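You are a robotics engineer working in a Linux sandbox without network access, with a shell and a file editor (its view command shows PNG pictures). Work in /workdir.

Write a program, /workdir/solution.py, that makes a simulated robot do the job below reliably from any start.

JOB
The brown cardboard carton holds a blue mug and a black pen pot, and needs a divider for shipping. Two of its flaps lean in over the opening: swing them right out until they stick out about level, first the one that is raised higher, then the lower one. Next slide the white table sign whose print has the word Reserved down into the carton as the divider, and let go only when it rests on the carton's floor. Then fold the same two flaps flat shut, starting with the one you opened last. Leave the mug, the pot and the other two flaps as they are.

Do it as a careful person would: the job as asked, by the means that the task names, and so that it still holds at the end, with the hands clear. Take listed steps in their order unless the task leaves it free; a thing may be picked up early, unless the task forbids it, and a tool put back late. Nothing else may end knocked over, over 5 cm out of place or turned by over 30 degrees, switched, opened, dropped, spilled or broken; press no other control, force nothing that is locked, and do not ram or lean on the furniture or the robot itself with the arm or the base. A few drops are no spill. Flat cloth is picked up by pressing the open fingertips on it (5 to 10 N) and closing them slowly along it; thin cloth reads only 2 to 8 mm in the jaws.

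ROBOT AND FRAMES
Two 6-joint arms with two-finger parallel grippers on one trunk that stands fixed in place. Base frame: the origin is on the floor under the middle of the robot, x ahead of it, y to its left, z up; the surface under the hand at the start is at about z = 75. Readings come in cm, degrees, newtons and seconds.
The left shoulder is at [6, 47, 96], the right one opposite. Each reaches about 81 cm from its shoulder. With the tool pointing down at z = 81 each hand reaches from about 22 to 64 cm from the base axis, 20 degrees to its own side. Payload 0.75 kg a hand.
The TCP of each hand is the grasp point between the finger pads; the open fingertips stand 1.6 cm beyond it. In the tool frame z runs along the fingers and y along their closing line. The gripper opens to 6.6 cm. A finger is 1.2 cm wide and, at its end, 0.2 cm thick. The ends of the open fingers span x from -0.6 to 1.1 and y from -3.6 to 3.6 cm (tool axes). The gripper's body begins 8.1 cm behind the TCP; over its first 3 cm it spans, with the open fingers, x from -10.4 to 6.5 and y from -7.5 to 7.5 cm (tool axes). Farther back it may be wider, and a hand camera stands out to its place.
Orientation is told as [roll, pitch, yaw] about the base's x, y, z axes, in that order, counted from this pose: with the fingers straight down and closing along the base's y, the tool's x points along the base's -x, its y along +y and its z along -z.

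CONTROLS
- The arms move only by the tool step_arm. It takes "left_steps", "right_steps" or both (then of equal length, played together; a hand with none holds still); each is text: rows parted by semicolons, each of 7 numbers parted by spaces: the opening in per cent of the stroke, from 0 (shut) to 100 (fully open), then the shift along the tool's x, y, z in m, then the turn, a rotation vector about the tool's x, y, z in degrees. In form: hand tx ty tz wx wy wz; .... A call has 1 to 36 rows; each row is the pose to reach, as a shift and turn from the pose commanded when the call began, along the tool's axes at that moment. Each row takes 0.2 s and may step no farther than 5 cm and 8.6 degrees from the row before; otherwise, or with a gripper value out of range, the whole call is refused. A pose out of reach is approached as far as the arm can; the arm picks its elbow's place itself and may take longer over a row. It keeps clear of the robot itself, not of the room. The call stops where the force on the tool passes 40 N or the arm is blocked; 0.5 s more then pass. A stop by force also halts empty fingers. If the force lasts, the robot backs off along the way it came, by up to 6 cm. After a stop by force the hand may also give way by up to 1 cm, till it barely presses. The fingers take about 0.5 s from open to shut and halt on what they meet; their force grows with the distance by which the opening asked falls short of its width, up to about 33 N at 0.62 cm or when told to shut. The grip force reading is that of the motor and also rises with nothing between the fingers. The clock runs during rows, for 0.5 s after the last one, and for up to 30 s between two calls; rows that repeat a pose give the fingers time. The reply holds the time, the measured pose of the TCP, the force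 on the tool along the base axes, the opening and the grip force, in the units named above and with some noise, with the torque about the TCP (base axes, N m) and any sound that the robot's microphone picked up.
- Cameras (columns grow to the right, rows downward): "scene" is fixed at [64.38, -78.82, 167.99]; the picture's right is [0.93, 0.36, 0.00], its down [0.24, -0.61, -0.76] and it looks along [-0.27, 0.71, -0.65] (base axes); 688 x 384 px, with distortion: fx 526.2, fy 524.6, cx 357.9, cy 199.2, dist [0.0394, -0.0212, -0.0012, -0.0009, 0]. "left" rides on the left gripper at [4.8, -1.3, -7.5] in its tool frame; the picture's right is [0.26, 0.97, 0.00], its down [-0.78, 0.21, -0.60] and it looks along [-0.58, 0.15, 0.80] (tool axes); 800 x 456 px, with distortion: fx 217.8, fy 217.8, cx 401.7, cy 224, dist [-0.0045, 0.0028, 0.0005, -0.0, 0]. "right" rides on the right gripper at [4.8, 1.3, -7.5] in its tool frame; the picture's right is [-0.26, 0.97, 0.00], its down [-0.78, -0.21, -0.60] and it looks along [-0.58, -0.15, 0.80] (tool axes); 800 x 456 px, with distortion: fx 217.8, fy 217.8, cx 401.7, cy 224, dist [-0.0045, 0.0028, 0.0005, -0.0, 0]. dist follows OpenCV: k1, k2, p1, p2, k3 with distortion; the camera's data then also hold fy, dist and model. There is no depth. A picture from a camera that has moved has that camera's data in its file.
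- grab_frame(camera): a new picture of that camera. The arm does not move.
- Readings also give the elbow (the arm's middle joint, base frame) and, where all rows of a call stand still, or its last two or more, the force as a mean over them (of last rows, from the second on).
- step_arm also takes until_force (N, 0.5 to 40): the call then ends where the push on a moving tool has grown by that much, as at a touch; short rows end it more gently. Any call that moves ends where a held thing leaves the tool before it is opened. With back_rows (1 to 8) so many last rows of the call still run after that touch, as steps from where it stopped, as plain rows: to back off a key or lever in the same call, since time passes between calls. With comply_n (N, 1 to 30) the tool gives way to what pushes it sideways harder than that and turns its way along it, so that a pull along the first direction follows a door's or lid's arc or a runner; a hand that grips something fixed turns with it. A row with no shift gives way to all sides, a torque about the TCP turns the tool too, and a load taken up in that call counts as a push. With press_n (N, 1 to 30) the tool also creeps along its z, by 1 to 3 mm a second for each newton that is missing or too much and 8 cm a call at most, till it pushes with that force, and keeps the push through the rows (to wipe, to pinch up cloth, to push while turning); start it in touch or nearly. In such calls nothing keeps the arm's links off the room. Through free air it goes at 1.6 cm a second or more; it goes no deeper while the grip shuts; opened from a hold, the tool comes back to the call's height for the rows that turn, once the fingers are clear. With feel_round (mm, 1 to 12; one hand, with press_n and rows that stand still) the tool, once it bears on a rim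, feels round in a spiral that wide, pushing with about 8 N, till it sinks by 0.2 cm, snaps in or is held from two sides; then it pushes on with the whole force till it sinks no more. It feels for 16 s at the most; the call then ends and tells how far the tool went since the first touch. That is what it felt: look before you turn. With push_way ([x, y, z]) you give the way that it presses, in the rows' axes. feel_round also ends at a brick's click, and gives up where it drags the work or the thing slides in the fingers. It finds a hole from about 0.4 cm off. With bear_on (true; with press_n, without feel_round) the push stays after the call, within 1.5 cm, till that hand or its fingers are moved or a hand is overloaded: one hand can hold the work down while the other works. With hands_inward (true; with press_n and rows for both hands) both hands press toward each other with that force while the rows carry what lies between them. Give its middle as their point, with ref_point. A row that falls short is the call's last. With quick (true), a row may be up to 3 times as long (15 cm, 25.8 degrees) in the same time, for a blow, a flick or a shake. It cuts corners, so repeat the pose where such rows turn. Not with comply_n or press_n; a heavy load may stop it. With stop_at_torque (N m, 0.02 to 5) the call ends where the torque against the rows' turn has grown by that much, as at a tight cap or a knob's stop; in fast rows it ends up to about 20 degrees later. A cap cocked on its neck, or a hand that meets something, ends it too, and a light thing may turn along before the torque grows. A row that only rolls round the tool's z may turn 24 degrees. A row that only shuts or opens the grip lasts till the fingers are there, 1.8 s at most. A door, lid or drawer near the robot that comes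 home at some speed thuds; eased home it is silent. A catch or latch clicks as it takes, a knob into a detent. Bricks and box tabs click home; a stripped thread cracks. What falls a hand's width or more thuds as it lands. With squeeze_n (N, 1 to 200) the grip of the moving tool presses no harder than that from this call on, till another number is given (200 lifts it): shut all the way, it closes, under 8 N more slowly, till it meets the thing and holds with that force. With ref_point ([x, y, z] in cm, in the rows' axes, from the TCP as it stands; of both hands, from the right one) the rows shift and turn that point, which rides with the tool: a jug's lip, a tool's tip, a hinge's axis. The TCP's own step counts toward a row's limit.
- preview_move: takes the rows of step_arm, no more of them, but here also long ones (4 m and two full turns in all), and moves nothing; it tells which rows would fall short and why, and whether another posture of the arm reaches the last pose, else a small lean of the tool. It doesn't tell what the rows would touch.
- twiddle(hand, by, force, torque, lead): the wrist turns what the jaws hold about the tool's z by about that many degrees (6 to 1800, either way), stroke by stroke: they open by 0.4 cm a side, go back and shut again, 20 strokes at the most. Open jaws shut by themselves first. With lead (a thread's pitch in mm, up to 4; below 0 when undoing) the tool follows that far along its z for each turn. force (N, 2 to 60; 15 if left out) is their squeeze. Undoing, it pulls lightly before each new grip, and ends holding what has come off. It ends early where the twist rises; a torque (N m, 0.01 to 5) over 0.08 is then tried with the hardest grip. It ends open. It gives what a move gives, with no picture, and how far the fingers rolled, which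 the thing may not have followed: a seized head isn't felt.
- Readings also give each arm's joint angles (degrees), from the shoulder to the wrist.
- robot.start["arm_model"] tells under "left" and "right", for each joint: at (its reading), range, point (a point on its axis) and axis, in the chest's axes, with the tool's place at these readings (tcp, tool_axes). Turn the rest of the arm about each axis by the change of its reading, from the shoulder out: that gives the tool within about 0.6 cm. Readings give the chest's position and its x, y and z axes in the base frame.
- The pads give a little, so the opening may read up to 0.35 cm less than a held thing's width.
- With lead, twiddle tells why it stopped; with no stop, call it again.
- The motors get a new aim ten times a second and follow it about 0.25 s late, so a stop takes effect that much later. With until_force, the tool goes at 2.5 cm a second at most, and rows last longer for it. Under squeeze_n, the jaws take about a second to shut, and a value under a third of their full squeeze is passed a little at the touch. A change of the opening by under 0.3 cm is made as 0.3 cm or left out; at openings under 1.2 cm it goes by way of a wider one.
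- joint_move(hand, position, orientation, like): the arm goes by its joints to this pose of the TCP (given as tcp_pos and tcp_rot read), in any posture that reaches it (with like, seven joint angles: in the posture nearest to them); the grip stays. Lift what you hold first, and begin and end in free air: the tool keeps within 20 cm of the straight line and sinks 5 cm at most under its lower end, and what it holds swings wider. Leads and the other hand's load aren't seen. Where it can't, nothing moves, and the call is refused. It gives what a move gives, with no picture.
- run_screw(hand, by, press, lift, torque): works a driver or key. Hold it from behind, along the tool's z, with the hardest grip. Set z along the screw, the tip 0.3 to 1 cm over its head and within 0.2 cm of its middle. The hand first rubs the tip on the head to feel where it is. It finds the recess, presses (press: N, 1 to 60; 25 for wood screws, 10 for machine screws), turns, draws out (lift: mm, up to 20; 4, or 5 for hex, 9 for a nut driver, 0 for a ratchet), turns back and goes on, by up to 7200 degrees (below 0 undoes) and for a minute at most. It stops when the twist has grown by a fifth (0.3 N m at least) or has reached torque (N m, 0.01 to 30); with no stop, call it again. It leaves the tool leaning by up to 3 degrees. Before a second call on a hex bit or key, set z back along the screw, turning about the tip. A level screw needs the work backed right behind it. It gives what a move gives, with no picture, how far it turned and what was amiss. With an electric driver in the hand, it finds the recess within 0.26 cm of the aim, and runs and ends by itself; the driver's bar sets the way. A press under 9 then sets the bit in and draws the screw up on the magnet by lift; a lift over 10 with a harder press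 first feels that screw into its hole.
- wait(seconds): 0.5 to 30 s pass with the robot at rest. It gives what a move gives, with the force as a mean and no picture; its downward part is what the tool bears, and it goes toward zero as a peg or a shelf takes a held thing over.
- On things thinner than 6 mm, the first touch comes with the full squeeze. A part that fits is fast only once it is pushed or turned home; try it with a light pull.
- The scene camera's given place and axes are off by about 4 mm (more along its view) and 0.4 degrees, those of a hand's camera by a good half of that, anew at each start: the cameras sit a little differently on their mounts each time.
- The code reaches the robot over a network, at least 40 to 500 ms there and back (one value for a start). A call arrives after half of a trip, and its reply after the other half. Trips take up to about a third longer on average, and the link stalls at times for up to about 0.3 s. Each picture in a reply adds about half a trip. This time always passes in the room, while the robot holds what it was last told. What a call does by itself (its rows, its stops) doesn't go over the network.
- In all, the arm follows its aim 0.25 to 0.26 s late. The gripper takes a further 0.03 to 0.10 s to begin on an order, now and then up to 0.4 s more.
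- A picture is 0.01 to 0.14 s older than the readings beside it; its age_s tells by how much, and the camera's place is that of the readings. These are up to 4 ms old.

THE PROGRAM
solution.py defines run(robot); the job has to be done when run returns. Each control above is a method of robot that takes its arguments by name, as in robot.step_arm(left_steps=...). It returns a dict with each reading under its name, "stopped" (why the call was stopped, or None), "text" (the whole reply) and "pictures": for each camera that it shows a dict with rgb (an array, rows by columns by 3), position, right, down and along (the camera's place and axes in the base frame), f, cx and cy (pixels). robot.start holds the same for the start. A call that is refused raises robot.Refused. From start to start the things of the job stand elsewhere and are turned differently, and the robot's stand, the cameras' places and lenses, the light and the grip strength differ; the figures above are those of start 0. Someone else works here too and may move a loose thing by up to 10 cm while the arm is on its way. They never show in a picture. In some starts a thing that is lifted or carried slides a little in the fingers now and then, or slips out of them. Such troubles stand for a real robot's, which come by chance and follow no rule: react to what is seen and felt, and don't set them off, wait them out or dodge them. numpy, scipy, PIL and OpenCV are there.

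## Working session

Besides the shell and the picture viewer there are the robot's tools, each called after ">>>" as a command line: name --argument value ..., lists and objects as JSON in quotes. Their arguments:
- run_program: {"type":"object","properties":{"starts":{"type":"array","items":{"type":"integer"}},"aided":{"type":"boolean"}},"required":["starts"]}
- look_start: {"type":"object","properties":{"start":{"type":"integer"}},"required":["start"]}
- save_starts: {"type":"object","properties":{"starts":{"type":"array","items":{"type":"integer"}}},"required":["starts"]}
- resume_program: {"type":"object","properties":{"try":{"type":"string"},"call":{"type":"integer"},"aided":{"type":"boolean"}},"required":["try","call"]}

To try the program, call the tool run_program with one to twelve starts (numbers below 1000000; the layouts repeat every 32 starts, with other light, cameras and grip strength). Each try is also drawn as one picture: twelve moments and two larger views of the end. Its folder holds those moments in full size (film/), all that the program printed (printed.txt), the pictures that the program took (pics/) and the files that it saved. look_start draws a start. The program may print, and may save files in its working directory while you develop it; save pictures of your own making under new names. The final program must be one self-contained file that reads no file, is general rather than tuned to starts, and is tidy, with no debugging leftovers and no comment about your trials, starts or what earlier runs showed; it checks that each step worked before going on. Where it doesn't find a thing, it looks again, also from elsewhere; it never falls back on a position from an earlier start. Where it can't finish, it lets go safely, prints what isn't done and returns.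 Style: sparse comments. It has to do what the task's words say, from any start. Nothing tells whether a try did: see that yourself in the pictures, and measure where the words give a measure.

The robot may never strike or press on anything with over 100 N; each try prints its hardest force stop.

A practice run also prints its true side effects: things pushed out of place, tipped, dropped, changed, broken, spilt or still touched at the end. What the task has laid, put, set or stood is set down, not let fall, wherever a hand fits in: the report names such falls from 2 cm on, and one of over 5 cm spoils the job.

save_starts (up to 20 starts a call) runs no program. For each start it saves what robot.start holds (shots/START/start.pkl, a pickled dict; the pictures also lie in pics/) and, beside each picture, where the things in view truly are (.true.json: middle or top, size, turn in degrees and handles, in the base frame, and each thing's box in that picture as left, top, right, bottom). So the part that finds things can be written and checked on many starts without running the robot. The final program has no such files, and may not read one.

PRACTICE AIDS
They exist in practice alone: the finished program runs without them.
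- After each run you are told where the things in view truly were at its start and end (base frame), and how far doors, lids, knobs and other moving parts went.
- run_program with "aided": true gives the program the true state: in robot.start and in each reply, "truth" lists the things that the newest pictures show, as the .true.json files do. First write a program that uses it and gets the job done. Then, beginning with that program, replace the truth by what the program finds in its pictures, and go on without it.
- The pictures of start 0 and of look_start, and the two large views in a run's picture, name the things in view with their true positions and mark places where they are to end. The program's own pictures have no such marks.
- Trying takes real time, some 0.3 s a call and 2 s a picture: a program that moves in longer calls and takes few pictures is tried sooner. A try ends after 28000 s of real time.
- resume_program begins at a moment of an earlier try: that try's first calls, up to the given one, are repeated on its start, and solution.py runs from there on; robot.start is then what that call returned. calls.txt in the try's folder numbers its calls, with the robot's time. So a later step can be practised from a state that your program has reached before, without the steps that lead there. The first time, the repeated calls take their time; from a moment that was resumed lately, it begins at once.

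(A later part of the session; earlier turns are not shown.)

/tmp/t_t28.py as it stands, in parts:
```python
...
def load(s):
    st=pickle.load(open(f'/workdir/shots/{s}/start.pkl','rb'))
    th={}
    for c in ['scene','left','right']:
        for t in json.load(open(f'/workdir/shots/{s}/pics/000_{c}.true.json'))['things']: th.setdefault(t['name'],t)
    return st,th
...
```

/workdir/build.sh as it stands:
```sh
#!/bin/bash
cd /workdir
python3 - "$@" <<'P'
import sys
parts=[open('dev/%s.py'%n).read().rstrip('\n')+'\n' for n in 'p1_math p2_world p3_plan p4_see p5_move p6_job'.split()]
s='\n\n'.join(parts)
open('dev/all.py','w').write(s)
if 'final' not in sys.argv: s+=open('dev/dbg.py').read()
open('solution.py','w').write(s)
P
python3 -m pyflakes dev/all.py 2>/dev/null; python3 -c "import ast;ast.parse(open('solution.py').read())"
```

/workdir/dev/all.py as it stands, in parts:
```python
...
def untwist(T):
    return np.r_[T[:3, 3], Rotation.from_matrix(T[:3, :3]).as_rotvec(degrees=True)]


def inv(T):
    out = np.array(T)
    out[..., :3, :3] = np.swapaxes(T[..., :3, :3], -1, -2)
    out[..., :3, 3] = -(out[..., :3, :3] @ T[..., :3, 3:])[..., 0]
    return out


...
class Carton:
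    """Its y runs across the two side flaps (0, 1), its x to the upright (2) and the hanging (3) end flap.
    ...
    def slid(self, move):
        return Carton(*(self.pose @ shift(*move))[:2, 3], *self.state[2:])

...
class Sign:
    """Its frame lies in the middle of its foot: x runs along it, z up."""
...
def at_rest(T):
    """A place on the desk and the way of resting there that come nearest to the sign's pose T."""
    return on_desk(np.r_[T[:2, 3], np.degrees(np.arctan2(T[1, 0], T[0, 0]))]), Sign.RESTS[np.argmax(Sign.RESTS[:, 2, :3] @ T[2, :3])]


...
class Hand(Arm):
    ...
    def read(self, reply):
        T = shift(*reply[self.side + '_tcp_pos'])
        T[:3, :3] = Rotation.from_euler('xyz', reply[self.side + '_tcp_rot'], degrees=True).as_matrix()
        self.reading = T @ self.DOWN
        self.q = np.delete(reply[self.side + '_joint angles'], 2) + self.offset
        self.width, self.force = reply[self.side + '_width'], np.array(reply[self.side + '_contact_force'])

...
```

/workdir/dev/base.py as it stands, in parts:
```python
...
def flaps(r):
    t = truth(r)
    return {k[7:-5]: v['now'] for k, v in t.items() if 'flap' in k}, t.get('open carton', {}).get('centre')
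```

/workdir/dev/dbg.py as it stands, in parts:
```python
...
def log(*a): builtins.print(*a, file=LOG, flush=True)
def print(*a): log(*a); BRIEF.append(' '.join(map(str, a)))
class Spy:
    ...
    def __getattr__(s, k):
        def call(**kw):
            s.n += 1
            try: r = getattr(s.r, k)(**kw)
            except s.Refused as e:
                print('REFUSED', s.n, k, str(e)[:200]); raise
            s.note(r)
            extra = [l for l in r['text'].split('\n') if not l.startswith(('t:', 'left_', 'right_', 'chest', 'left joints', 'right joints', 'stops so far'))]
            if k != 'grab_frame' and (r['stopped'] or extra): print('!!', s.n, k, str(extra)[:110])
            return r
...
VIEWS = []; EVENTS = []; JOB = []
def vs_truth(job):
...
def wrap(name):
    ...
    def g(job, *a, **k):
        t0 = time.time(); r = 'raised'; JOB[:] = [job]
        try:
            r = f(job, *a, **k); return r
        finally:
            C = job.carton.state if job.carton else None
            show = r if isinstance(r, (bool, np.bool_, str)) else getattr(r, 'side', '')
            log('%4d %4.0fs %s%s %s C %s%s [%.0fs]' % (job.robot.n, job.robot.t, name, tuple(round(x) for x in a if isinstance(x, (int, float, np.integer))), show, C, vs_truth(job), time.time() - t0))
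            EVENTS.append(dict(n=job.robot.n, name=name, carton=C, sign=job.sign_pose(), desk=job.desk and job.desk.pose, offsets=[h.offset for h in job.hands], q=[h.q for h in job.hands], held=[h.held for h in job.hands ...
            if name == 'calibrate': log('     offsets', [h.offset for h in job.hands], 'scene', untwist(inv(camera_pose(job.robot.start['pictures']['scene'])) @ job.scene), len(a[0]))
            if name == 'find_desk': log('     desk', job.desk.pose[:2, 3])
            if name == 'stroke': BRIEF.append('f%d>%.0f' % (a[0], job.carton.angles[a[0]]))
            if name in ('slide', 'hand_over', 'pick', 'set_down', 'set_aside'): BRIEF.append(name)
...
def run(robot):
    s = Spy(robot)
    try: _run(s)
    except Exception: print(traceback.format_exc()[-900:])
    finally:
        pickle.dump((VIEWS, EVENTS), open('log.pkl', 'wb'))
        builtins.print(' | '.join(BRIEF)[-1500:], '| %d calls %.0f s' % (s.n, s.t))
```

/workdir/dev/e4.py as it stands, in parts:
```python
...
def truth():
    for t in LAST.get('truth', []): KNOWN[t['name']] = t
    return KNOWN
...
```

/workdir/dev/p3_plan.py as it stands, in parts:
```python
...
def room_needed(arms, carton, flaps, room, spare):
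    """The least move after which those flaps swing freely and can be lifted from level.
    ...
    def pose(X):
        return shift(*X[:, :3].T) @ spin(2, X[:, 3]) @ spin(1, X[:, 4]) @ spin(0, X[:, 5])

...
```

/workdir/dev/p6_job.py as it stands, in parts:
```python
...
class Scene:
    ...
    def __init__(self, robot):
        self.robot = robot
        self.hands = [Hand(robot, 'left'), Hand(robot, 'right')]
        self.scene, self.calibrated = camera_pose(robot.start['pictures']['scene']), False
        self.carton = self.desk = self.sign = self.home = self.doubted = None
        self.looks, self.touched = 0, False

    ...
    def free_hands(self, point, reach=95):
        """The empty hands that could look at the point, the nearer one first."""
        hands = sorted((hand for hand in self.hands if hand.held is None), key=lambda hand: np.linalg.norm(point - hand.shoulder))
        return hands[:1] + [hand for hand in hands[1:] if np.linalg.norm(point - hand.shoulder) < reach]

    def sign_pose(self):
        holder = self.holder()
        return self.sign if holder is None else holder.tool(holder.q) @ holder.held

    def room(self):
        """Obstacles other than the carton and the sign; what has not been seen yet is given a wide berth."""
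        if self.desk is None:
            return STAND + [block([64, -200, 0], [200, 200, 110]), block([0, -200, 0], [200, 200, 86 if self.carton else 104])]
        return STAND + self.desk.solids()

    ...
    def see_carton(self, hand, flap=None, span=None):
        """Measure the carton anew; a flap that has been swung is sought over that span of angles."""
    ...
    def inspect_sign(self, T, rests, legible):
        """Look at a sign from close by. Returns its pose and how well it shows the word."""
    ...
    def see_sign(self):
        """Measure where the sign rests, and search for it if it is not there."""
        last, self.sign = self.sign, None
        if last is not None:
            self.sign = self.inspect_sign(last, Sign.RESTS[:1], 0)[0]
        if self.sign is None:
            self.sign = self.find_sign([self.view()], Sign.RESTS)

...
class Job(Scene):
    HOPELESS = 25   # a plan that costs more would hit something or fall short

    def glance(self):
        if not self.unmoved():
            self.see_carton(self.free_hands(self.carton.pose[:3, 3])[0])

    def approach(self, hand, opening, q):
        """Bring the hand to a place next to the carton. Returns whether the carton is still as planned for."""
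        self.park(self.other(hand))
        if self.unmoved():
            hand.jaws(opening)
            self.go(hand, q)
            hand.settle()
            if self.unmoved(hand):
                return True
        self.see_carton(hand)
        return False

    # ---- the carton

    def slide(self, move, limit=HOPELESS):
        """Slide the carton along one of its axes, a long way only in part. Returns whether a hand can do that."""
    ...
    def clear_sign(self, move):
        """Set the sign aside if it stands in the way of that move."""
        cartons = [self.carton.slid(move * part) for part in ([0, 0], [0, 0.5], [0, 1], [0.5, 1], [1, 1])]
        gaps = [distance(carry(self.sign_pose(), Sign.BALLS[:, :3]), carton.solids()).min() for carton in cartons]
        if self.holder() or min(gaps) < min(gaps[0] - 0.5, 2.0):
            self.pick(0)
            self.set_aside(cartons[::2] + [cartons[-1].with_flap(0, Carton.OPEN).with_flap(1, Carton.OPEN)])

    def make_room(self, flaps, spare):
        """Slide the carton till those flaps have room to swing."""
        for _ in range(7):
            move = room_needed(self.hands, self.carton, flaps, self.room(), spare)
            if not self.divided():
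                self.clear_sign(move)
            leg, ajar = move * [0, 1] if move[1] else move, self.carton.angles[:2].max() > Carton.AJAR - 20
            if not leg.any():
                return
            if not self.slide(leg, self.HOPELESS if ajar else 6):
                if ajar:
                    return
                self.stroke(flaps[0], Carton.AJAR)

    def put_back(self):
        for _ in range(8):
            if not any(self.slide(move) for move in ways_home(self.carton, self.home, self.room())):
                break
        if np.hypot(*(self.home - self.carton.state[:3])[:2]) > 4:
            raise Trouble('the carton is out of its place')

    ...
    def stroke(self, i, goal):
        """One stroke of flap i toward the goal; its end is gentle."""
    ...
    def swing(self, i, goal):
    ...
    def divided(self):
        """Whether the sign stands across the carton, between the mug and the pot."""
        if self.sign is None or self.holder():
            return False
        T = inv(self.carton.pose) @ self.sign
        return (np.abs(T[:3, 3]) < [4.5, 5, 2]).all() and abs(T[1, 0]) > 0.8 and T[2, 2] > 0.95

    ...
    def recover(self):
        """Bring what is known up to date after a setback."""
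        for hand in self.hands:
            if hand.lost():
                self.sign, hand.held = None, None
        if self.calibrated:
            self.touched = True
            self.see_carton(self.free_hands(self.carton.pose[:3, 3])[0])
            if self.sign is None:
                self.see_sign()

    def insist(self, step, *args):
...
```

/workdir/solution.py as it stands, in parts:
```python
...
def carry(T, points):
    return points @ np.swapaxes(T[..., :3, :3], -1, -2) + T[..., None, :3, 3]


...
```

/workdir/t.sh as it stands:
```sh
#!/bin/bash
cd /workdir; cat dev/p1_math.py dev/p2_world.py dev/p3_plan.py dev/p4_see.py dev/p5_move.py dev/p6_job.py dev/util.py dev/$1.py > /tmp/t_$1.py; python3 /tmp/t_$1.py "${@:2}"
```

```bash
cd /workdir && cp -r dev dev_bak_017 && python3 - <<'E'
import re
p='dev/p6_job.py'; s=open(p).read()
old=s[s.index("    def make_room(self, flaps, spare):"):s.index("    def put_back(self):")]
new='''    def slide_to(self, goal, flap):
        """Slide the carton along its y and then its x; the flap is set ajar if no hand gets in. Returns whether that worked."""
        for way in ([0, 1], [1, 0], [1, 0]):
            for _ in range(3):
                leg, ajar = (inv(self.carton.pose) @ goal)[:2, 3] * way, self.carton.angles[:2].max() > Carton.AJAR - 20
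                if max(leg[0], abs(leg[1])) < 0.7 or self.slide(leg, self.HOPELESS if ajar else 6):
                    break
                if ajar:
                    return False
                self.stroke(flap, Carton.AJAR)
        return True

    def make_room(self, flaps, spare):
        """Slide the carton till those flaps have room to swing."""
        for _ in range(3):
            move = room_needed(self.hands, self.carton, flaps, self.room(), spare)
            if not self.divided():
                self.clear_sign(move)
            if not move.any() or not self.slide_to(self.carton.slid(move).pose, flaps[0]):
                return

'''
s=s.replace(old,new)
s=s.replace('''            self.see_carton(hand)
            if divided:
''','''            self.see_carton(hand)
            for i in np.flatnonzero(np.abs(before.angles[:2] - Carton.AJAR) < 35):
                self.see_carton(hand, i, before.angles[i] + np.array([-20, 45]))
            if divided:
''')
open(p,'w').write(s)
E
sed -n '/def slide_to/,/def put_back/p' dev/p6_job.py | head -5
```

```text
    def slide_to(self, goal, flap):
        """Slide the carton along its y and then its x; the flap is set ajar if no hand gets in. Returns whether that worked."""
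        for way in ([0, 1], [1, 0], [1, 0]):
            for _ in range(3):
                leg, ajar = (inv(self.carton.pose) @ goal)[:2, 3] * way, self.carton.angles[:2].max() > Carton.AJAR - 20
```

```bash
cd /workdir && python3 - <<'E'
p='dev/p6_job.py'; s=open(p).read()
old=s[s.index("    def slide_to(self, goal, flap):"):s.index("    def put_back(self):")]
new='''    def slide_to(self, goal, flap):
        """Slide the carton along its y, then its x, with the flap set ajar if no hand gets in. Returns whether that can be done."""
        for way in ([0, 1], [1, 0], [1, 0]):
            leg = (inv(self.carton.pose) @ goal)[:2, 3] * way
            if max(leg[0], abs(leg[1])) < self.NUDGE:
                continue
            if self.carton.angles[:2].max() < Carton.AJAR - 20:
                if self.slide(leg, 6):
                    continue
                self.stroke(flap, Carton.AJAR)
            if not self.slide(leg):
                return False
        return True

    def make_room(self, flaps, spare):
        """Slide the carton till those flaps have room to swing."""
        for _ in range(3):
            move = room_needed(self.hands, self.carton, flaps, self.room(), spare)
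            if not self.divided():
                self.clear_sign(move)
            if np.abs(move).max() < self.NUDGE or not self.slide_to(self.carton.slid(move).pose, flaps[0]):
                return

'''
s=s.replace(old,new)
s=s.replace('''    HOPELESS = 25   # a plan that costs more would hit something or fall short
''','''    HOPELESS = 25   # a plan that costs more would hit something or fall short
    NUDGE = 1.4     # the least slide that is worth making
''')
s=s.replace('''            self.sign = self.inspect_sign(last, Sign.RESTS[:1], 0)[0]
''','''            self.sign = self.inspect_sign(last, Sign.RESTS, 0)[0]
''')
s=s.replace('''                self.sign, hand.held = None, None
        if self.calibrated:
            self.touched = True
            self.see_carton(self.free_hands(self.carton.pose[:3, 3])[0])
            if self.sign is None:
                self.see_sign()
''','''                below, hand.held, self.sign = at_rest(self.sign_pose())[0], None, None
        if self.calibrated:
            self.touched = True
            self.see_carton(self.free_hands(self.carton.pose[:3, 3])[0])
            if self.sign is None:
                self.see_sign(below)
''')
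open(p,'w').write(s)
E
grep -n "see_sign\|self.sign is None" dev/p6_job.py
```

```text
261:    def see_sign(self):
266:        if self.sign is None:
406:        if self.sign is None or self.holder():
496:            self.see_sign()
505:            self.see_sign()
537:            if self.sign is None:
538:                self.see_sign(below)
```

```bash
cd /workdir && cat > dev/t43.py <<'E'
V,E=pickle.load(open('runs/017_start13/log.pkl','rb'))
for e in E:
    if 134<=e['n']<=242:
        g=e['truth'].get('table sign'); print(e['n'],e['name'],g['centre'],g['yaw'],g['tilt'],None if e['sign'] is None else untwist(e['sign']))
print(g)
E
./t.sh t43
```

```text
134 inspect_sign [39.9, 30.5, 80.4] -17.0 0 None
134 see_sign [39.9, 30.5, 80.4] -17.0 0 [ 39.9  30.8  75.   -0.    0.  163.7]
142 take [39.9, 30.2, 80.4] -17.0 1 [ 39.9  30.8  75.   -0.    0.  163.7]
145 pick [39.6, 30.4, 83.3] -17.0 0 [ 39.5  30.8  77.8   0.9  -0.3 164.2]
149 see_held [39.8, 30.3, 83.5] -16.0 0 [ 40.4  30.6  77.8  -0.3  -2.1 163.1]
153 set_down [45.6, 29.6, 80.4] -14.0 0 [ 48.6  26.   96.  -23.5   7.8 160.9]
157 see_carton [45.6, 29.6, 80.4] -14.0 0 None
167 inspect_sign [45.6, 29.6, 80.4] -14.0 0 None
167 find_sign [45.6, 29.6, 80.4] -14.0 0 None
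167 see_sign [45.6, 29.6, 80.4] -14.0 0 [ 45.4  30.   75.   -0.    0.  166.3]
167 recover [45.6, 29.6, 80.4] -14.0 0 [ 45.4  30.   75.   -0.    0.  166.3]
171 inspect_sign [45.6, 29.6, 80.4] -14.0 0 None
171 see_sign [45.6, 29.6, 80.4] -14.0 0 [ 45.3  29.9  75.   -0.    0.  166.2]
177 take [45.5, 29.2, 80.4] -14.0 0 [ 45.3  29.9  75.   -0.    0.  166.2]
180 pick [45.3, 29.2, 83.0] -14.0 1 [ 45.   29.8  77.6   0.9  -0.  166.3]
184 see_held [45.5, 29.2, 83.3] -14.0 0 [ 46.5  29.4  77.6  -0.1  -2.4 164.9]
188 set_down [43.9, 28.7, 80.4] -17.0 0 [ 46.3  26.4  85.1  -6.5  -1.4 159.2]
192 see_carton [43.9, 28.7, 80.4] -17.0 0 None
197 inspect_sign [43.9, 28.7, 80.4] -17.0 0 None
205 inspect_sign [43.9, 28.7, 80.4] -17.0 0 None
205 find_sign [43.9, 28.7, 80.4] -17.0 0 None
205 see_sign [43.9, 28.7, 80.4] -17.0 0 [ 43.6  29.1  75.    0.    0.  163. ]
205 recover [43.9, 28.7, 80.4] -17.0 0 [ 43.6  29.1  75.    0.    0.  163. ]
209 inspect_sign [43.9, 28.7, 80.4] -17.0 0 None
209 see_sign [43.9, 28.7, 80.4] -17.0 0 [ 43.8  29.1  75.   -0.    0.  163.1]
215 take [43.8, 28.4, 80.4] -17.0 0 [ 43.8  29.1  75.   -0.    0.  163.1]
218 pick [43.6, 28.5, 82.8] -17.0 0 [ 43.5  28.9  77.7   0.6   0.2 163.4]
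222 see_held [43.8, 28.5, 83.1] -17.0 0 [ 44.8  28.6  77.4  -0.9  -1.3 162.1]
242 set_down [40.6, -6.0, 80.8] -17.0 0 [ 41.8  -6.   75.    0.    0.  162.4]
{'name': 'table sign', 'centre': [40.6, -6.0, 80.8], 'size': [20.0, 5.0, 10.8], 'yaw': -17.0, 'tilt': 0, 'foot_top_z': [75.4, 86.1]}
```

```bash
cd /workdir && python3 - <<'E'
p='dev/p6_job.py'; s=open(p).read()
s=s.replace('''                below, hand.held, self.sign = at_rest(self.sign_pose())[0], None, None
''','''                self.expected, hand.held, self.sign = at_rest(self.sign_pose())[0], None, None
''')
s=s.replace("self.see_sign(below)","self.see_sign()")
s=s.replace('''        last, self.sign = self.sign, None
        if last is not None:
            self.sign = self.inspect_sign(last, Sign.RESTS, 0)[0]
        if self.sign is None:
''','''        if self.sign is not None:
            self.expected, self.sign = self.sign, None
        self.sign = self.inspect_sign(self.expected, Sign.RESTS, 0)[0]
        if self.sign is None:
''')
s=s.replace("self.carton = self.desk = self.sign = self.home = self.doubted = None","self.carton = self.desk = self.sign = self.expected = self.home = self.doubted = None")
open(p,'w').write(s)
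E
./build.sh
```

```text
(no output)
```

>>> run_program --starts '[32,33,34,36,37,38,39,47,48,50,51,53]' --aided true

```text
start 32: the program ran to its end; ended at 523 s after 152 calls; force stops 0; side effects: none; picture: runs/018_start32/film.png
truly, at the start (base frame, cm): carton near flap middle [40.8, 15.9, 94.0], turned to -35.1 degrees (shut -90.0, open 104.0); carton far flap middle [43.4, -2.7, 91.9], turned to -60.2 degrees (shut -90.0, open 72.0); table sign middle [38.5, 36.3, 80.4], turned -94.0 degrees; carton wall flap middle [27.8, 3.6, 96.6], turned to 3.0 degrees (shut -90.0, open 3.0); pen pot middle [32.8, 4.3, 80.3], turned -172.0 degrees; open carton middle [42.2, 5.6, 82.0], turned -172.0 degrees; mug middle [51.9, 5.1, 80.1], turned -82.0 degrees; carton room flap middle [61.2, 8.3, 85.0], turned to 128.2 degrees (shut -90.0, open 128.0)
truly, at the end (base frame, cm): carton near flap middle [41.2, 13.0, 88.5], turned to -90.0 degrees (shut -90.0, open 104.0); carton far flap middle [43.2, -1.8, 88.5], turned to -90.0 degrees (shut -90.0, open 72.0); table sign middle [41.9, 5.2, 80.8], turned -82.0 degrees; place card middle [20.0, -48.8, 75.1], turned -85.0 degrees; place card middle [20.0, -65.8, 75.1], turned -92.0 degrees
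truly, parts that move: carton near flap turns from -90 (shut) to 104 (open) degrees: -35.1 at the start, -90 to 97.6 on the way, -90 at the end; carton far flap turns from -90 (shut) to 72 (open) degrees: -60.2 at the start, -90 to 99.1 on the way, -90 at the end; carton wall flap turns from -90 (shut) to 3 (open) degrees: 3 at the start, 3 to 3.1 on the way, 3.1 at the end; carton room flap turns from -90 (shut) to 128 (open) degrees: 128.2 at the start, 128.2 to 128.9 on the way, 128.9 at the end; right cable flap turns from 0 (shut) to 100 (open) degrees: -0 at the start, -0 to -0 on the way, -0 at the end
f0>97 | f1>48 | f1>99 | pick | set_down | f1>-89 | f0>-89 | 152 calls 523 s

start 33: the simulator could not run this start; take another

start 34: the simulator could not run this start; take another

start 36: the simulator could not run this start; take another

start 37: the simulator could not run this start; take another

start 38: the program ran to its end; ended at 577 s after 160 calls; force stops 0; side effects: none; picture: runs/018_start38/film.png
truly, at the start (base frame, cm): carton near flap middle [56.0, -14.8, 94.0], turned to -35.1 degrees (shut -90.0, open 104.0); carton far flap middle [57.1, 4.0, 91.9], turned to -60.2 degrees (shut -90.0, open 72.0); table sign middle [52.9, 29.4, 80.4], turned 124.0 degrees; carton room flap middle [37.4, -3.3, 85.0], turned to 128.2 degrees (shut -90.0, open 128.0); mug middle [47.2, -2.1, 80.1], turned 87.0 degrees; place card middle [30.0, -58.6, 75.1], turned -92.0 degrees; rubber stamp middle [38.0, -87.0, 78.9], turned -90.0 degrees; open carton middle [56.6, -4.4, 82.0], turned -3.0 degrees; place card middle [30.0, -41.6, 75.1], turned -85.0 degrees; back leaf of the table 9 card middle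 [30.0, -41.6, 75.0], turned to -0.0 degrees (shut 0.0, open 180.0)
truly, at the end (base frame, cm): carton near flap middle [56.2, -11.9, 88.5], turned to -90.0 degrees (shut -90.0, open 104.0); carton far flap middle [57.0, 3.1, 88.5], turned to -90.0 degrees (shut -90.0, open 72.0); table sign middle [55.7, -4.2, 80.8], turned 82.0 degrees; place card middle [30.0, -58.6, 75.1], turned -92.0 degrees; place card middle [30.0, -41.6, 75.1], turned -85.0 degrees
truly, parts that move: carton near flap turns from -90 (shut) to 104 (open) degrees: -35.1 at the start, -90 to 100.1 on the way, -90 at the end; carton far flap turns from -90 (shut) to 72 (open) degrees: -60.2 at the start, -90 to 97.3 on the way, -90 at the end; carton room flap turns from -90 (shut) to 128 (open) degrees: 128.2 at the start, 128.2 to 128.9 on the way, 128.9 at the end; back leaf of the table 9 card turns from 0 (shut) to 180 (open) degrees: -0 at the start, -0 to -0 on the way, -0 at the end; carton wall flap turns from -90 (shut) to 3 (open) degrees: 3 at the start, 3 to 3.1 on the way, 3.1 at the end; right cable flap turns from 0 (shut) to 100 (open) degrees: -0 at the start, -0 to -0 on the way, -0 at the end; back leaf of the table 8 card turns from 0 (shut) to 180 (open) degrees: -0 at the start, -0 to -0 on the way, -0 at the end
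f0>99 | f1>98 | pick | hand_over | set_down | f1>-89 | f0>-89 | 160 calls 577 s

start 39: the simulator could not run this start; take another

start 47: the program ran to its end; ended at 513 s after 157 calls; force stops 0; side effects: none; picture: runs/018_start47/film.png
truly, at the start (base frame, cm): carton near flap middle [60.0, -21.9, 94.0], turned to -35.1 degrees (shut -90.0, open 104.0); carton far flap middle [52.2, -4.8, 91.9], turned to -60.2 degrees (shut -90.0, open 72.0); table sign middle [55.8, 19.9, 80.4], turned -73.0 degrees; carton room flap middle [38.3, -20.4, 85.0], turned to 128.2 degrees (shut -90.0, open 128.0); mug middle [46.3, -14.8, 80.1], turned 115.0 degrees; open carton middle [55.7, -12.5, 82.0], turned 25.0 degrees; place card middle [35.0, -48.5, 75.1], turned -85.0 degrees; back leaf of the table 9 card middle [35.0, -48.5, 75.0], turned to -0.0 degrees (shut 0.0, open 180.0); carton wall flap middle [68.9, -6.4, 96.6], turned to 3.0 degrees (shut -90.0, open 3.0); pen pot middle [64.3, -8.5, 80.3], turned 25.0 degrees
truly, at the end (base frame, cm): carton near flap middle [58.8, -19.3, 88.5], turned to -90.0 degrees (shut -90.0, open 104.0); carton far flap middle [52.6, -5.6, 88.5], turned to -90.0 degrees (shut -90.0, open 72.0); table sign middle [54.9, -12.4, 80.8], turned -71.0 degrees; place card middle [35.0, -48.5, 75.1], turned -85.0 degrees
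truly, parts that move: carton near flap turns from -90 (shut) to 104 (open) degrees: -35.1 at the start, -90 to 96.2 on the way, -90 at the end; carton far flap turns from -90 (shut) to 72 (open) degrees: -60.2 at the start, -90 to 98.6 on the way, -90 at the end; carton room flap turns from -90 (shut) to 128 (open) degrees: 128.2 at the start, 128.2 to 128.9 on the way, 128.9 at the end; back leaf of the table 9 card turns from 0 (shut) to 180 (open) degrees: -0 at the start, -0 to -0 on the way, -0 at the end; carton wall flap turns from -90 (shut) to 3 (open) degrees: 3 at the start, 3 to 3.1 on the way, 3.1 at the end; right cable flap turns from 0 (shut) to 100 (open) degrees: -0 at the start, -0 to -0 on the way, -0 at the end; back leaf of the table 8 card turns from 0 (shut) to 180 (open) degrees: -0 at the start, -0 to -0 on the way, -0 at the end
f0>95 | f1>98 | pick | hand_over | set_down | f1>-90 | !! 148 step_arm ['heard: thud'] | f0>-89 | 157 calls 512 s

start 48: the simulator could not run this start; take another

start 50: the simulator could not run this start; take another

start 51: the simulator could not run this start; take another

start 53: the program ran to its end; ended at 547 s after 151 calls; force stops 0; side effects: none; picture: runs/018_start53/film.png
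truly, at the start (base frame, cm): carton near flap middle [28.1, 4.0, 94.0], turned to -35.1 degrees (shut -90.0, open 104.0); carton far flap middle [44.6, -4.9, 91.9], turned to -60.2 degrees (shut -90.0, open 72.0); table sign middle [40.9, 53.9, 80.4], turned 20.0 degrees; carton room flap middle [46.3, 16.0, 85.0], turned to 128.2 degrees (shut -90.0, open 128.0); mug middle [43.3, 6.6, 80.1], turned -28.0 degrees; carton wall flap middle [30.3, -13.7, 96.6], turned to 3.0 degrees (shut -90.0, open 3.0); place card middle [30.0, -51.6, 75.1], turned -92.0 degrees; open carton middle [37.2, -0.9, 82.0], turned -118.0 degrees; place card middle [30.0, -34.6, 75.1], turned -85.0 degrees; pen pot middle [32.7, -9.3, 80.3], turned -118.0 degrees; wet wipes pack middle [79.3, -40.5, 92.6]; microfibre cloth middle [56.8, -69.8, 75.3], its own corners [[69.6, -81.2, 75.3], [68.4, -57.9, 75.4], [44.8, -58.9, 75.3], [45.9, -82.2, 75.3]], 100% lying open
truly, at the end (base frame, cm): carton near flap middle [30.6, 2.6, 88.5], turned to -90.0 degrees (shut -90.0, open 104.0); carton far flap middle [43.8, -4.5, 88.5], turned to -90.0 degrees (shut -90.0, open 72.0); table sign middle [36.2, -1.1, 80.8], turned -28.0 degrees; place card middle [30.0, -51.6, 75.1], turned -92.0 degrees; carton wall flap middle [30.3, -13.7, 96.6], turned to 3.1 degrees (shut -90.0, open 3.0)
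truly, parts that move: carton near flap turns from -90 (shut) to 104 (open) degrees: -35.1 at the start, -90 to 96.4 on the way, -90 at the end; carton far flap turns from -90 (shut) to 72 (open) degrees: -60.2 at the start, -90 to 92.6 on the way, -90 at the end; carton room flap turns from -90 (shut) to 128 (open) degrees: 128.2 at the start, 128.2 to 128.9 on the way, 128.9 at the end; carton wall flap turns from -90 (shut) to 3 (open) degrees: 3 at the start, 3 to 3.1 on the way, 3.1 at the end; back leaf of the table 9 card turns from 0 (shut) to 180 (open) degrees: -0 at the start, -0 to -0 on the way, -0 at the end; back leaf of the table 8 card turns from 0 (shut) to 180 (open) degrees: -0 at the start, -0 to -0 on the way, -0 at the end; right cable flap turns from 0 (shut) to 100 (open) degrees: -0 at the start, -0 to -0 on the way, -0 at the end
f0>97 | f1>93 | pick | set_down | f1>-65 | !! 124 step_arm ['heard: thud'] | f1>-90 | !! 142 step_arm ['heard: thud'] | f0>-90 | 151 calls 546 s
```

```bash
cd /workdir; ls runs | grep 018; ls runs/018_start33 2>/dev/null; free -m; df -h /workdir | tail -1
```

```text
018_start32
018_start33
018_start34
018_start36
018_start37
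018_start38
018_start39
018_start47
018_start48
018_start50
018_start51
018_start53
log.txt
pics
printed.txt
solution.py
               total        used        free      shared  buff/cache   available
Mem:            3984         336        3634          13         234        3648
Swap:              0           0           0
/dev/vda        252G  3.0G   79G   4% /
```

```bash
cd /workdir && for s in 33 34 36 37 39 48 50 51; do echo == $s; tail -2 runs/018_start$s/log.txt | cut -c1-160; cat runs/018_start$s/printed.txt | tail -3 | cut -c1-300; ls runs/018_start$s/pics | wc -l; done
```

```text
== 33
        orient_carton [ 49.7 -17.5 239.6 -36.2 -61.1   1.1 128.1] [[105.1 123. ]]
        orient_carton [ 49.9 -17.5 239.4 -36.2 -61.3   1.  128.2] [[101.2 109.3]]
22
== 34
        orient_carton [ 53.9   2.7 320.3 -36.6 -61.3   2.5 127.5] [[101.5 110.2]]
        orient_carton [ 54.    2.7 320.3 -36.6 -61.4   2.3 127.6] [[102.3 116.9]]
22
== 36
        orient_carton [ 39.   -4.5 213.  -36.2 -59.5   1.7 126.9] [[72.5 85. ]]
        orient_carton [ 39.5  -4.5 212.8 -36.4 -60.4   1.9 127. ] [[ 94.6 100.8]]
22
== 37
        orient_carton [ 38.7 -18.3 206.5 -36.3 -59.2   2.4 127.3] [[ 93. 107.]]
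        orient_carton [ 38.6 -18.4 206.5 -36.4 -59.2   2.1 127.5] [[112.5 117.3]]
16
== 39
        orient_carton [ 54.9  -1.4 309.4 -36.4 -61.7   2.1 127.7] [[81.3 86.4]]
        orient_carton [ 54.9  -1.4 309.4 -36.2 -61.7   2.1 127.7] [[ 99.7 105.6]]
24
== 48
        orient_carton [ 44.  -18.6 158.1 -35.9 -60.3   3.6 127.4] [[ 97.6 110.3]]
        orient_carton [ 44.  -18.6 158.2 -35.9 -60.4   3.6 127.3] [[102.1 117. ]]
16
== 50
        orient_carton [ 50.9 -17.9 293.1 -36.4 -61.3   2.  127.2] [[100.9 110.8]]
        orient_carton [ 50.8 -18.  293.  -36.4 -61.1   2.  127.5] [[103.1 110. ]]
20
== 51
        orient_carton [ 58.9  -7.9  35.7 -35.9 -61.3   1.5 127.3] [[ 94.1 102.7]]
        orient_carton [ 59.1  -7.9  35.7 -36.2 -61.2   1.4 127.1] [[ 99.1 113.8]]
20
```

```bash
cd /workdir; for s in 32 33 34 36 37 38 39 47 48 50 51 53; do echo $s $(stat -c %y runs/018_start$s/solution.py | cut -c12-19) first-pic $(stat -c %y $(ls -tr runs/018_start$s/pics/* | head -1) | cut -c12-19) last-pic $(stat -c %y $(ls -t runs/018_start$s/pics/* | head -1) | cut -c12-19) log $(stat -c %y runs/018_start$s/log.txt | cut -c12-19) $(ls runs/018_start$s | tr '\n' ' '); done; ps aux --sort=-rss | head -5 | cut -c1-200; ulimit -a | grep -i -E "mem|proc"
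```

```text
32 05:58:05 first-pic 00:00:00 last-pic 00:00:00 log 06:22:55 calls.txt film film.png log.pkl log.txt pics printed.txt solution.py
33 05:57:44 first-pic 00:00:00 last-pic 00:00:00 log 06:01:04 log.txt pics printed.txt solution.py
34 05:57:45 first-pic 00:00:00 last-pic 00:00:00 log 06:01:34 log.txt pics printed.txt solution.py
36 05:57:45 first-pic 00:00:00 last-pic 00:00:00 log 06:01:04 log.txt pics printed.txt solution.py
37 05:58:33 first-pic 00:00:00 last-pic 00:00:00 log 06:13:08 log.txt pics printed.txt solution.py
38 05:58:04 first-pic 00:00:00 last-pic 00:00:00 log 06:23:18 calls.txt film film.png log.pkl log.txt pics printed.txt solution.py
39 05:57:44 first-pic 00:00:00 last-pic 00:00:00 log 06:01:16 log.txt pics printed.txt solution.py
47 05:58:30 first-pic 00:00:00 last-pic 00:00:00 log 06:22:18 calls.txt film film.png log.pkl log.txt pics printed.txt solution.py
48 05:58:32 first-pic 00:00:00 last-pic 00:00:00 log 06:13:12 log.txt pics printed.txt solution.py
50 05:58:06 first-pic 00:00:00 last-pic 00:00:00 log 06:01:08 log.txt pics printed.txt solution.py
51 05:58:33 first-pic 00:00:00 last-pic 00:00:00 log 06:01:20 log.txt pics printed.txt solution.py
53 05:58:07 first-pic 00:00:00 last-pic 00:00:00 log 06:22:51 calls.txt film film.png log.pkl log.txt pics printed.txt solution.py
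USER       PID %CPU %MEM    VSZ   RSS TTY      STAT START   TIME COMMAND
root         1  0.4  0.3  66564 13668 ?        S<Ll 01:50   1:17 /process_api --firecracker-init --addr 0.0.0.0:2024 --max-ws-buffer-size 32768 --block-local-connections --log-vsock-port 5002 --contro
agent     7714  0.0  0.1   7112  4236 ?        R    06:26   0:00 ps aux --sort=-rss
agent      445  0.0  0.0   6168  3600 ?        Ss   01:50   0:00 bash /dev/fd/3
max locked memory           (kbytes, -l) 8192
max memory size             (kbytes, -m) unlimited
max user processes                  (-u) 15873
virtual memory              (kbytes, -v) unlimited
```

```bash
cd /workdir && python3 - <<'E'
p='dev/dbg.py'; s=open(p).read()
s=s.replace("""'| %d calls %.0f s' % (s.n, s.t))""","""'| %d calls %.0f s, %d MB, cpu %.0f s' % (s.n, s.t, __import__('resource').getrusage(0).ru_maxrss // 1024, time.process_time()))""")
open(p,'w').write(s)
E
./build.sh
```

```text
(no output)
```

>>> run_program --starts '[33,34,36,37,39,48]' --aided true

```text
start 33: the program ran to its end; ended at 660 s after 226 calls; force stops 0; side effects: none; picture: runs/019_start33/film.png
truly, at the start (base frame, cm): carton near flap middle [40.9, -12.1, 94.0], turned to -35.1 degrees (shut -90.0, open 104.0); carton far flap middle [57.0, -21.8, 91.9], turned to -60.2 degrees (shut -90.0, open 72.0); table sign middle [52.6, 21.8, 80.4], turned 14.0 degrees; carton wall flap middle [42.3, -30.0, 96.6], turned to 3.0 degrees (shut -90.0, open 3.0); pen pot middle [44.9, -25.6, 80.3], turned -121.0 degrees; open carton middle [49.8, -17.5, 82.0], turned -121.0 degrees; carton room flap middle [59.7, -1.0, 85.0], turned to 128.2 degrees (shut -90.0, open 128.0); mug middle [56.2, -10.2, 80.1], turned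 -31.0 degrees; place card middle [35.0, -47.1, 75.1], turned -85.0 degrees
truly, at the end (base frame, cm): carton near flap middle [42.5, -14.0, 88.5], turned to -90.0 degrees (shut -90.0, open 104.0); carton far flap middle [55.5, -21.6, 88.5], turned to -90.0 degrees (shut -90.0, open 72.0); table sign middle [49.8, -18.3, 80.8], turned 149.0 degrees; carton wall flap middle [41.7, -30.3, 96.6], turned to 2.7 degrees (shut -90.0, open 3.0); place card middle [35.0, -47.1, 75.1], turned -85.0 degrees
truly, parts that move: carton near flap turns from -90 (shut) to 104 (open) degrees: -35.1 at the start, -90 to 98.8 on the way, -90 at the end; carton far flap turns from -90 (shut) to 72 (open) degrees: -60.2 at the start, -90 to 97.7 on the way, -90 at the end; carton wall flap turns from -90 (shut) to 3 (open) degrees: 3 at the start, 2.7 to 3.1 on the way, 2.7 at the end; carton room flap turns from -90 (shut) to 128 (open) degrees: 128.2 at the start, 128.2 to 129.2 on the way, 129.2 at the end; left cable flap turns from 0 (shut) to 100 (open) degrees: -0 at the start, -0 to -0 on the way, -0 at the end; ink pad lid turns from 0 (shut) to 178 (open) degrees: 178 at the start, 178 to 178 on the way, 178 at the end
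slide | f0>47 | slide | f0>97 | f1>100 | pick | hand_over | set_down | f1>-30 | !! 173 step_arm ['heard: thud'] | f1>-90 | !! 189 step_arm ['heard: thud'] | f0>-84 | f0>-89 | slide | 226 calls 660 s, 486 MB, cpu 209 s

start 34: the program ran to its end; ended at 523 s after 177 calls; force stops 0; side effects: none; picture: runs/019_start34/film.png
truly, at the start (base frame, cm): carton near flap middle [48.5, -4.5, 94.0], turned to -35.1 degrees (shut -90.0, open 104.0); carton far flap middle [60.4, 10.0, 91.9], turned to -60.2 degrees (shut -90.0, open 72.0); table sign middle [48.7, 41.9, 80.4], turned 158.0 degrees; carton top [55.1, 3.5, 75.4], turned -39.0 degrees; carton room flap middle [40.2, 15.6, 85.0], turned to 128.2 degrees (shut -90.0, open 128.0); rubber stamp middle [38.0, -72.0, 78.9], turned -90.0 degrees; place card middle [34.2, -56.0, 75.1], turned -92.0 degrees; mug middle [48.9, 10.9, 80.1], turned 51.0 degrees; ink pad middle [31.4, -87.0, 75.6], turned -90.0 degrees; ink pad lid middle [38.9, -87.0, 75.5], turned to 178.0 degrees (shut 0.0, open 178.0); microfibre cloth middle [56.8, -54.8, 75.3], its own corners [[69.6, -66.2, 75.3], [68.4, -42.9, 75.4], [44.8, -43.9, 75.3], [46.0, -67.2, 75.3]], 100% lying open; open carton middle [55.1, 3.5, 82.0], turned -39.0 degrees; place card middle [34.2, -39.0, 75.1], turned -85.0 degrees; back leaf of the table 9 card middle [34.2, -39.0, 75.0], turned to -0.0 degrees (shut 0.0, open 180.0); carton wall flap middle [66.4, -5.7, 96.6], turned to 3.0 degrees (shut -90.0, open 3.0)
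truly, at the end (base frame, cm): carton near flap middle [50.1, -2.2, 88.5], turned to -90.0 degrees (shut -90.0, open 104.0); carton far flap middle [59.5, 9.5, 88.5], turned to -90.0 degrees (shut -90.0, open 72.0); table sign middle [54.6, 3.5, 80.8], turned 50.0 degrees; place card middle [34.2, -56.0, 75.1], turned -92.0 degrees; place card middle [34.2, -39.0, 75.1], turned -85.0 degrees
truly, parts that move: carton near flap turns from -90 (shut) to 104 (open) degrees: -35.1 at the start, -90 to 98.7 on the way, -90 at the end; carton far flap turns from -90 (shut) to 72 (open) degrees: -60.2 at the start, -90 to 97.5 on the way, -90 at the end; carton room flap turns from -90 (shut) to 128 (open) degrees: 128.2 at the start, 128.2 to 129.2 on the way, 129.2 at the end; ink pad lid turns from 0 (shut) to 178 (open) degrees: 178 at the start, 178 to 178 on the way, 178 at the end; back leaf of the table 9 card turns from 0 (shut) to 180 (open) degrees: -0 at the start, -0 to -0 on the way, -0 at the end; carton wall flap turns from -90 (shut) to 3 (open) degrees: 3 at the start, 3 to 3.1 on the way, 3.1 at the end; left latch of the clear box turns from 0 (shut) to 158 (open) degrees: 158 at the start, 158 to 158 on the way, 158 at the end
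slide | f0>97 | f1>97 | pick | hand_over | set_down | !! 139 step_arm ['heard: thud'] | f1>-90 | f0>-89 | slide | 177 calls 523 s, 487 MB, cpu 149 s

start 36: the program ran to its end; ended at 378 s after 137 calls; force stops 0; side effects: none; picture: runs/019_start36/film.png
truly, at the start (base frame, cm): carton near flap middle [33.4, 4.0, 94.0], turned to -35.1 degrees (shut -90.0, open 104.0); carton far flap middle [43.6, -11.8, 91.9], turned to -60.2 degrees (shut -90.0, open 72.0); table sign middle [36.4, 27.0, 80.4], turned -163.0 degrees; carton top [39.0, -4.7, 75.4], turned -147.0 degrees; carton wall flap middle [26.8, -12.6, 96.6], turned to 3.0 degrees (shut -90.0, open 3.0); pen pot middle [31.0, -9.9, 80.3], turned -147.0 degrees; open carton middle [39.0, -4.7, 82.0], turned -147.0 degrees; mug middle [47.9, -1.0, 80.1], turned -57.0 degrees; carton room flap middle [55.1, 5.7, 85.0], turned to 128.2 degrees (shut -90.0, open 128.0)
truly, at the end (base frame, cm): carton near flap middle [34.9, 1.6, 88.5], turned to -90.0 degrees (shut -90.0, open 104.0); carton far flap middle [43.1, -11.0, 88.5], turned to -90.0 degrees (shut -90.0, open 72.0); table sign middle [39.1, -4.6, 80.8], turned -58.0 degrees; place card middle [29.0, -54.0, 75.1], turned -85.0 degrees; carton wall flap middle [26.8, -12.6, 96.6], turned to 3.1 degrees (shut -90.0, open 3.0)
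truly, parts that move: carton near flap turns from -90 (shut) to 104 (open) degrees: -35.1 at the start, -90 to 93.8 on the way, -90 at the end; carton far flap turns from -90 (shut) to 72 (open) degrees: -60.2 at the start, -90 to 95.2 on the way, -90 at the end; carton wall flap turns from -90 (shut) to 3 (open) degrees: 3 at the start, 3 to 3.1 on the way, 3.1 at the end; carton room flap turns from -90 (shut) to 128 (open) degrees: 128.2 at the start, 128.2 to 128.9 on the way, 128.9 at the end; left cable flap turns from 0 (shut) to 100 (open) degrees: -0 at the start, -0 to -0 on the way, -0 at the end; back leaf of the table 9 card turns from 0 (shut) to 180 (open) degrees: -0 at the start, -0 to -0 on the way, -0 at the end; right cable flap turns from 0 (shut) to 100 (open) degrees: -0 at the start, -0 to -0 on the way, -0 at the end
f0>94 | f1>95 | pick | set_down | !! 110 step_arm ['heard: thud'] | f1>-90 | !! 128 step_arm ['heard: thud'] | f0>-89 | 137 calls 378 s, 486 MB, cpu 116 s

start 37: the program ran to its end; ended at 412 s after 156 calls; force stops 0; side effects: none; picture: runs/019_start37/film.png
truly, at the start (base frame, cm): carton near flap middle [33.5, -9.3, 94.0], turned to -35.1 degrees (shut -90.0, open 104.0); carton far flap middle [42.0, -26.1, 91.9], turned to -60.2 degrees (shut -90.0, open 72.0); table sign middle [44.9, 20.4, 80.4], turned -105.0 degrees; carton top [38.2, -18.6, 75.4], turned -153.0 degrees; carton wall flap middle [25.2, -25.2, 96.6], turned to 3.0 degrees (shut -90.0, open 3.0); open carton middle [38.2, -18.6, 82.0], turned -153.0 degrees; carton room flap middle [55.3, -9.9, 85.0], turned to 128.2 degrees (shut -90.0, open 128.0); mug middle [47.5, -15.9, 80.1], turned -63.0 degrees; pen pot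 middle [29.7, -22.9, 80.3], turned -153.0 degrees
truly, at the end (base frame, cm): carton near flap middle [34.8, -11.9, 88.5], turned to -90.0 degrees (shut -90.0, open 104.0); carton far flap middle [41.6, -25.3, 88.5], turned to -90.0 degrees (shut -90.0, open 72.0); table sign middle [38.5, -18.5, 80.8], turned -64.0 degrees; carton wall flap middle [25.2, -25.2, 96.6], turned to 3.1 degrees (shut -90.0, open 3.0); place card middle [30.0, -58.5, 75.1], turned -85.0 degrees
truly, parts that move: carton near flap turns from -90 (shut) to 104 (open) degrees: -35.1 at the start, -90 to 99.3 on the way, -90 at the end; carton far flap turns from -90 (shut) to 72 (open) degrees: -60.2 at the start, -90 to 97.8 on the way, -90 at the end; carton wall flap turns from -90 (shut) to 3 (open) degrees: 3 at the start, 3 to 3.1 on the way, 3.1 at the end; carton room flap turns from -90 (shut) to 128 (open) degrees: 128.2 at the start, 128.2 to 128.8 on the way, 128.8 at the end; left cable flap turns from 0 (shut) to 100 (open) degrees: -0 at the start, -0 to -0 on the way, -0 at the end
f0>98 | f1>98 | pick | hand_over | set_down | f1>-90 | f0>-90 | 156 calls 412 s, 487 MB, cpu 133 s

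start 39: the program ran to its end; ended at 438 s after 158 calls; force stops 0; side effects: none; picture: runs/019_start39/film.png
truly, at the start (base frame, cm): carton near flap middle [47.2, -7.9, 94.0], turned to -35.1 degrees (shut -90.0, open 104.0); carton far flap middle [61.7, 3.9, 91.9], turned to -60.2 degrees (shut -90.0, open 72.0); table sign middle [63.1, 37.6, 80.4], turned -3.0 degrees; carton room flap middle [43.1, 13.5, 85.0], turned to 128.2 degrees (shut -90.0, open 128.0); rubber stamp middle [48.0, -72.0, 78.9], turned -90.0 degrees; mug middle [50.6, 7.1, 80.1], turned 39.0 degrees; place card middle [35.0, -56.0, 75.1], turned -92.0 degrees; ink pad middle [41.4, -87.0, 75.6], turned -90.0 degrees; ink pad lid middle [48.9, -87.0, 75.5], turned to 178.0 degrees (shut 0.0, open 178.0); open carton middle [55.2, -1.4, 82.0], turned -51.0 degrees; blue pen cap middle [35.1, -103.1, 75.6], turned -110.0 degrees
truly, at the end (base frame, cm): carton near flap middle [49.4, -6.1, 88.5], turned to -90.0 degrees (shut -90.0, open 104.0); carton far flap middle [61.0, 3.4, 88.5], turned to -90.0 degrees (shut -90.0, open 72.0); table sign middle [56.4, -1.0, 80.8], turned -140.0 degrees; place card middle [35.0, -56.0, 75.1], turned -92.0 degrees; place card middle [35.0, -39.0, 75.1], turned -85.0 degrees
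truly, parts that move: carton near flap turns from -90 (shut) to 104 (open) degrees: -35.1 at the start, -90 to 99.6 on the way, -90 at the end; carton far flap turns from -90 (shut) to 72 (open) degrees: -60.2 at the start, -90 to 98.6 on the way, -90 at the end; carton room flap turns from -90 (shut) to 128 (open) degrees: 128.2 at the start, 128.2 to 128.9 on the way, 128.9 at the end; ink pad lid turns from 0 (shut) to 178 (open) degrees: 178 at the start, 178 to 178 on the way, 178 at the end; back leaf of the table 9 card turns from 0 (shut) to 180 (open) degrees: -0 at the start, -0 to -0 on the way, -0 at the end; carton wall flap turns from -90 (shut) to 3 (open) degrees: 3 at the start, 3 to 3.1 on the way, 3.1 at the end
f0>98 | f1>98 | pick | hand_over | set_down | f1>-89 | !! 149 step_arm ['heard: thud'] | f0>-89 | 158 calls 438 s, 487 MB, cpu 123 s

start 48: the program ran to its end; ended at 500 s after 166 calls; force stops 0; side effects: none; picture: runs/019_start48/film.png
truly, at the start (base frame, cm): carton near flap middle [47.9, -9.0, 94.0], turned to -35.1 degrees (shut -90.0, open 104.0); carton far flap middle [41.0, -26.5, 91.9], turned to -60.2 degrees (shut -90.0, open 72.0); table sign middle [42.9, 11.1, 80.4], turned -27.0 degrees; carton wall flap middle [30.6, -13.4, 96.6], turned to 3.0 degrees (shut -90.0, open 3.0); pen pot middle [35.3, -15.2, 80.3], turned 159.0 degrees; open carton middle [44.1, -18.7, 82.0], turned 159.0 degrees; mug middle [52.3, -23.8, 80.1], turned -111.0 degrees; carton room flap middle [62.0, -25.7, 85.0], turned to 128.2 degrees (shut -90.0, open 128.0)
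truly, at the end (base frame, cm): carton near flap middle [46.8, -11.7, 88.5], turned to -90.0 degrees (shut -90.0, open 104.0); carton far flap middle [41.4, -25.7, 88.5], turned to -90.0 degrees (shut -90.0, open 72.0); table sign middle [43.5, -18.7, 80.8], turned 69.0 degrees; carton wall flap middle [30.6, -13.4, 96.6], turned to 3.1 degrees (shut -90.0, open 3.0)
truly, parts that move: carton near flap turns from -90 (shut) to 104 (open) degrees: -35.1 at the start, -90 to 100.8 on the way, -90 at the end; carton far flap turns from -90 (shut) to 72 (open) degrees: -60.2 at the start, -90 to 101 on the way, -90 at the end; carton wall flap turns from -90 (shut) to 3 (open) degrees: 3 at the start, 3 to 3.1 on the way, 3.1 at the end; carton room flap turns from -90 (shut) to 128 (open) degrees: 128.2 at the start, 128.2 to 129 on the way, 129 at the end
f0>102 | f1>100 | pick | hand_over | set_down | f1>-88 | !! 157 step_arm ['heard: thud'] | f0>-90 | 166 calls 500 s, 486 MB, cpu 139 s
```

```bash
cd /workdir && cat > dev/drop.py <<'E'

# ---- drop injection (development only)
DROPS = [DROP_BUDGET]
_getattr = Spy.__getattr__
def ga(s, k):
    call = _getattr(s, k)
    if k != 'step_arm': return call
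    def c(**kw):
        if not hasattr(s, 'rng_'): pass
        holder = JOB and JOB[0].holder()
        key = holder and holder.side + '_steps'
        if key and key in kw and DROPS[0] > 0 and holder.opening == 0:
            rows = kw[key].split(';')
            if len(rows) >= 8 and RNG[0].random() < 0.6:
                DROPS[0] -= 1
                n = int(RNG[0].integers(len(rows) // 3, len(rows) + 1))
                rows = (rows + rows[-1:] * 3)[:n + 2]
                rows[-2:] = ['25 ' + r.split(' ', 1)[1] for r in rows[-2:]]
                rows += ['25 ' + rows[-1].split(' ', 1)[1]] + ['0 ' + rows[-1].split(' ', 1)[1]] * 4
                r = call(**{key: ';'.join(rows)}); r['stopped'] = 'DROPPED'
                holder.read(r); T = JOB[0].sign_pose()
                s.grab_frame(camera='scene'); VIEWS.append(dict(n=s.n, cam='scene', pose=JOB[0].scene, doubt=np.repeat((0.15, 0.1), 3), q=[h.q for h in JOB[0].hands], width=[h.width for h in JOB[0].hands], carton=JOB[0].carton.state, sign=None, truth=dict(s.truth)))
                g = s.truth.get('table sign', {})
                print('DROP at', s.n, 'in carton frame', untwist(inv(JOB[0].carton.pose) @ T).round(), '->', carry(inv(JOB[0].carton.pose), np.array([g['centre']]))[0], 'tilt', g.get('tilt'))
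                return r
        return call(**kw)
    return c
RNG = []
_init = Spy.__init__
def init(s, robot):
    RNG.append(np.random.default_rng(int(abs(robot.start['pictures']['scene']['position'][0]) * 1000) + DROP_SEED)); _init(s, robot)
Spy.__init__ = init; Spy.__getattr__ = ga
E
sed -i "s/        if not hasattr(s, 'rng_'): pass\n//" dev/drop.py && sed -i "/hasattr(s, 'rng_')/d" dev/drop.py
python3 - <<'E'
p='/workdir/build.sh'; s=open(p).read()
s=s.replace("open('solution.py','w').write(s)","if 'drop' in sys.argv: s+=open('dev/drop.py').read().replace('DROP_BUDGET',sys.argv[2]).replace('DROP_SEED',sys.argv[3])\nopen('solution.py','w').write(s)")
open(p,'w').write(s)
p='/workdir/dev/dbg.py'; s=open(p).read()
s=s.replace("""%s [%.0fs]' % (job.robot.n""","""%s [%.0fs %dMB]' % (job.robot.n""").replace("vs_truth(job), time.time() - t0))","vs_truth(job), time.time() - t0, __import__('resource').getrusage(0).ru_maxrss // 1024))")
s=s.replace("if k != 'grab_frame' and (r['stopped'] or extra): print(","if k != 'grab_frame' and (r['stopped'] or extra): (log if extra == ['heard: thud'] else print)(")
open(p,'w').write(s)
E
./build.sh drop 2 0; tail -5 solution.py
```

```text
RNG = []
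_init = Spy.__init__
def init(s, robot):
    RNG.append(np.random.default_rng(int(abs(robot.start['pictures']['scene']['position'][0]) * 1000) + 0)); _init(s, robot)
Spy.__init__ = init; Spy.__getattr__ = ga
```

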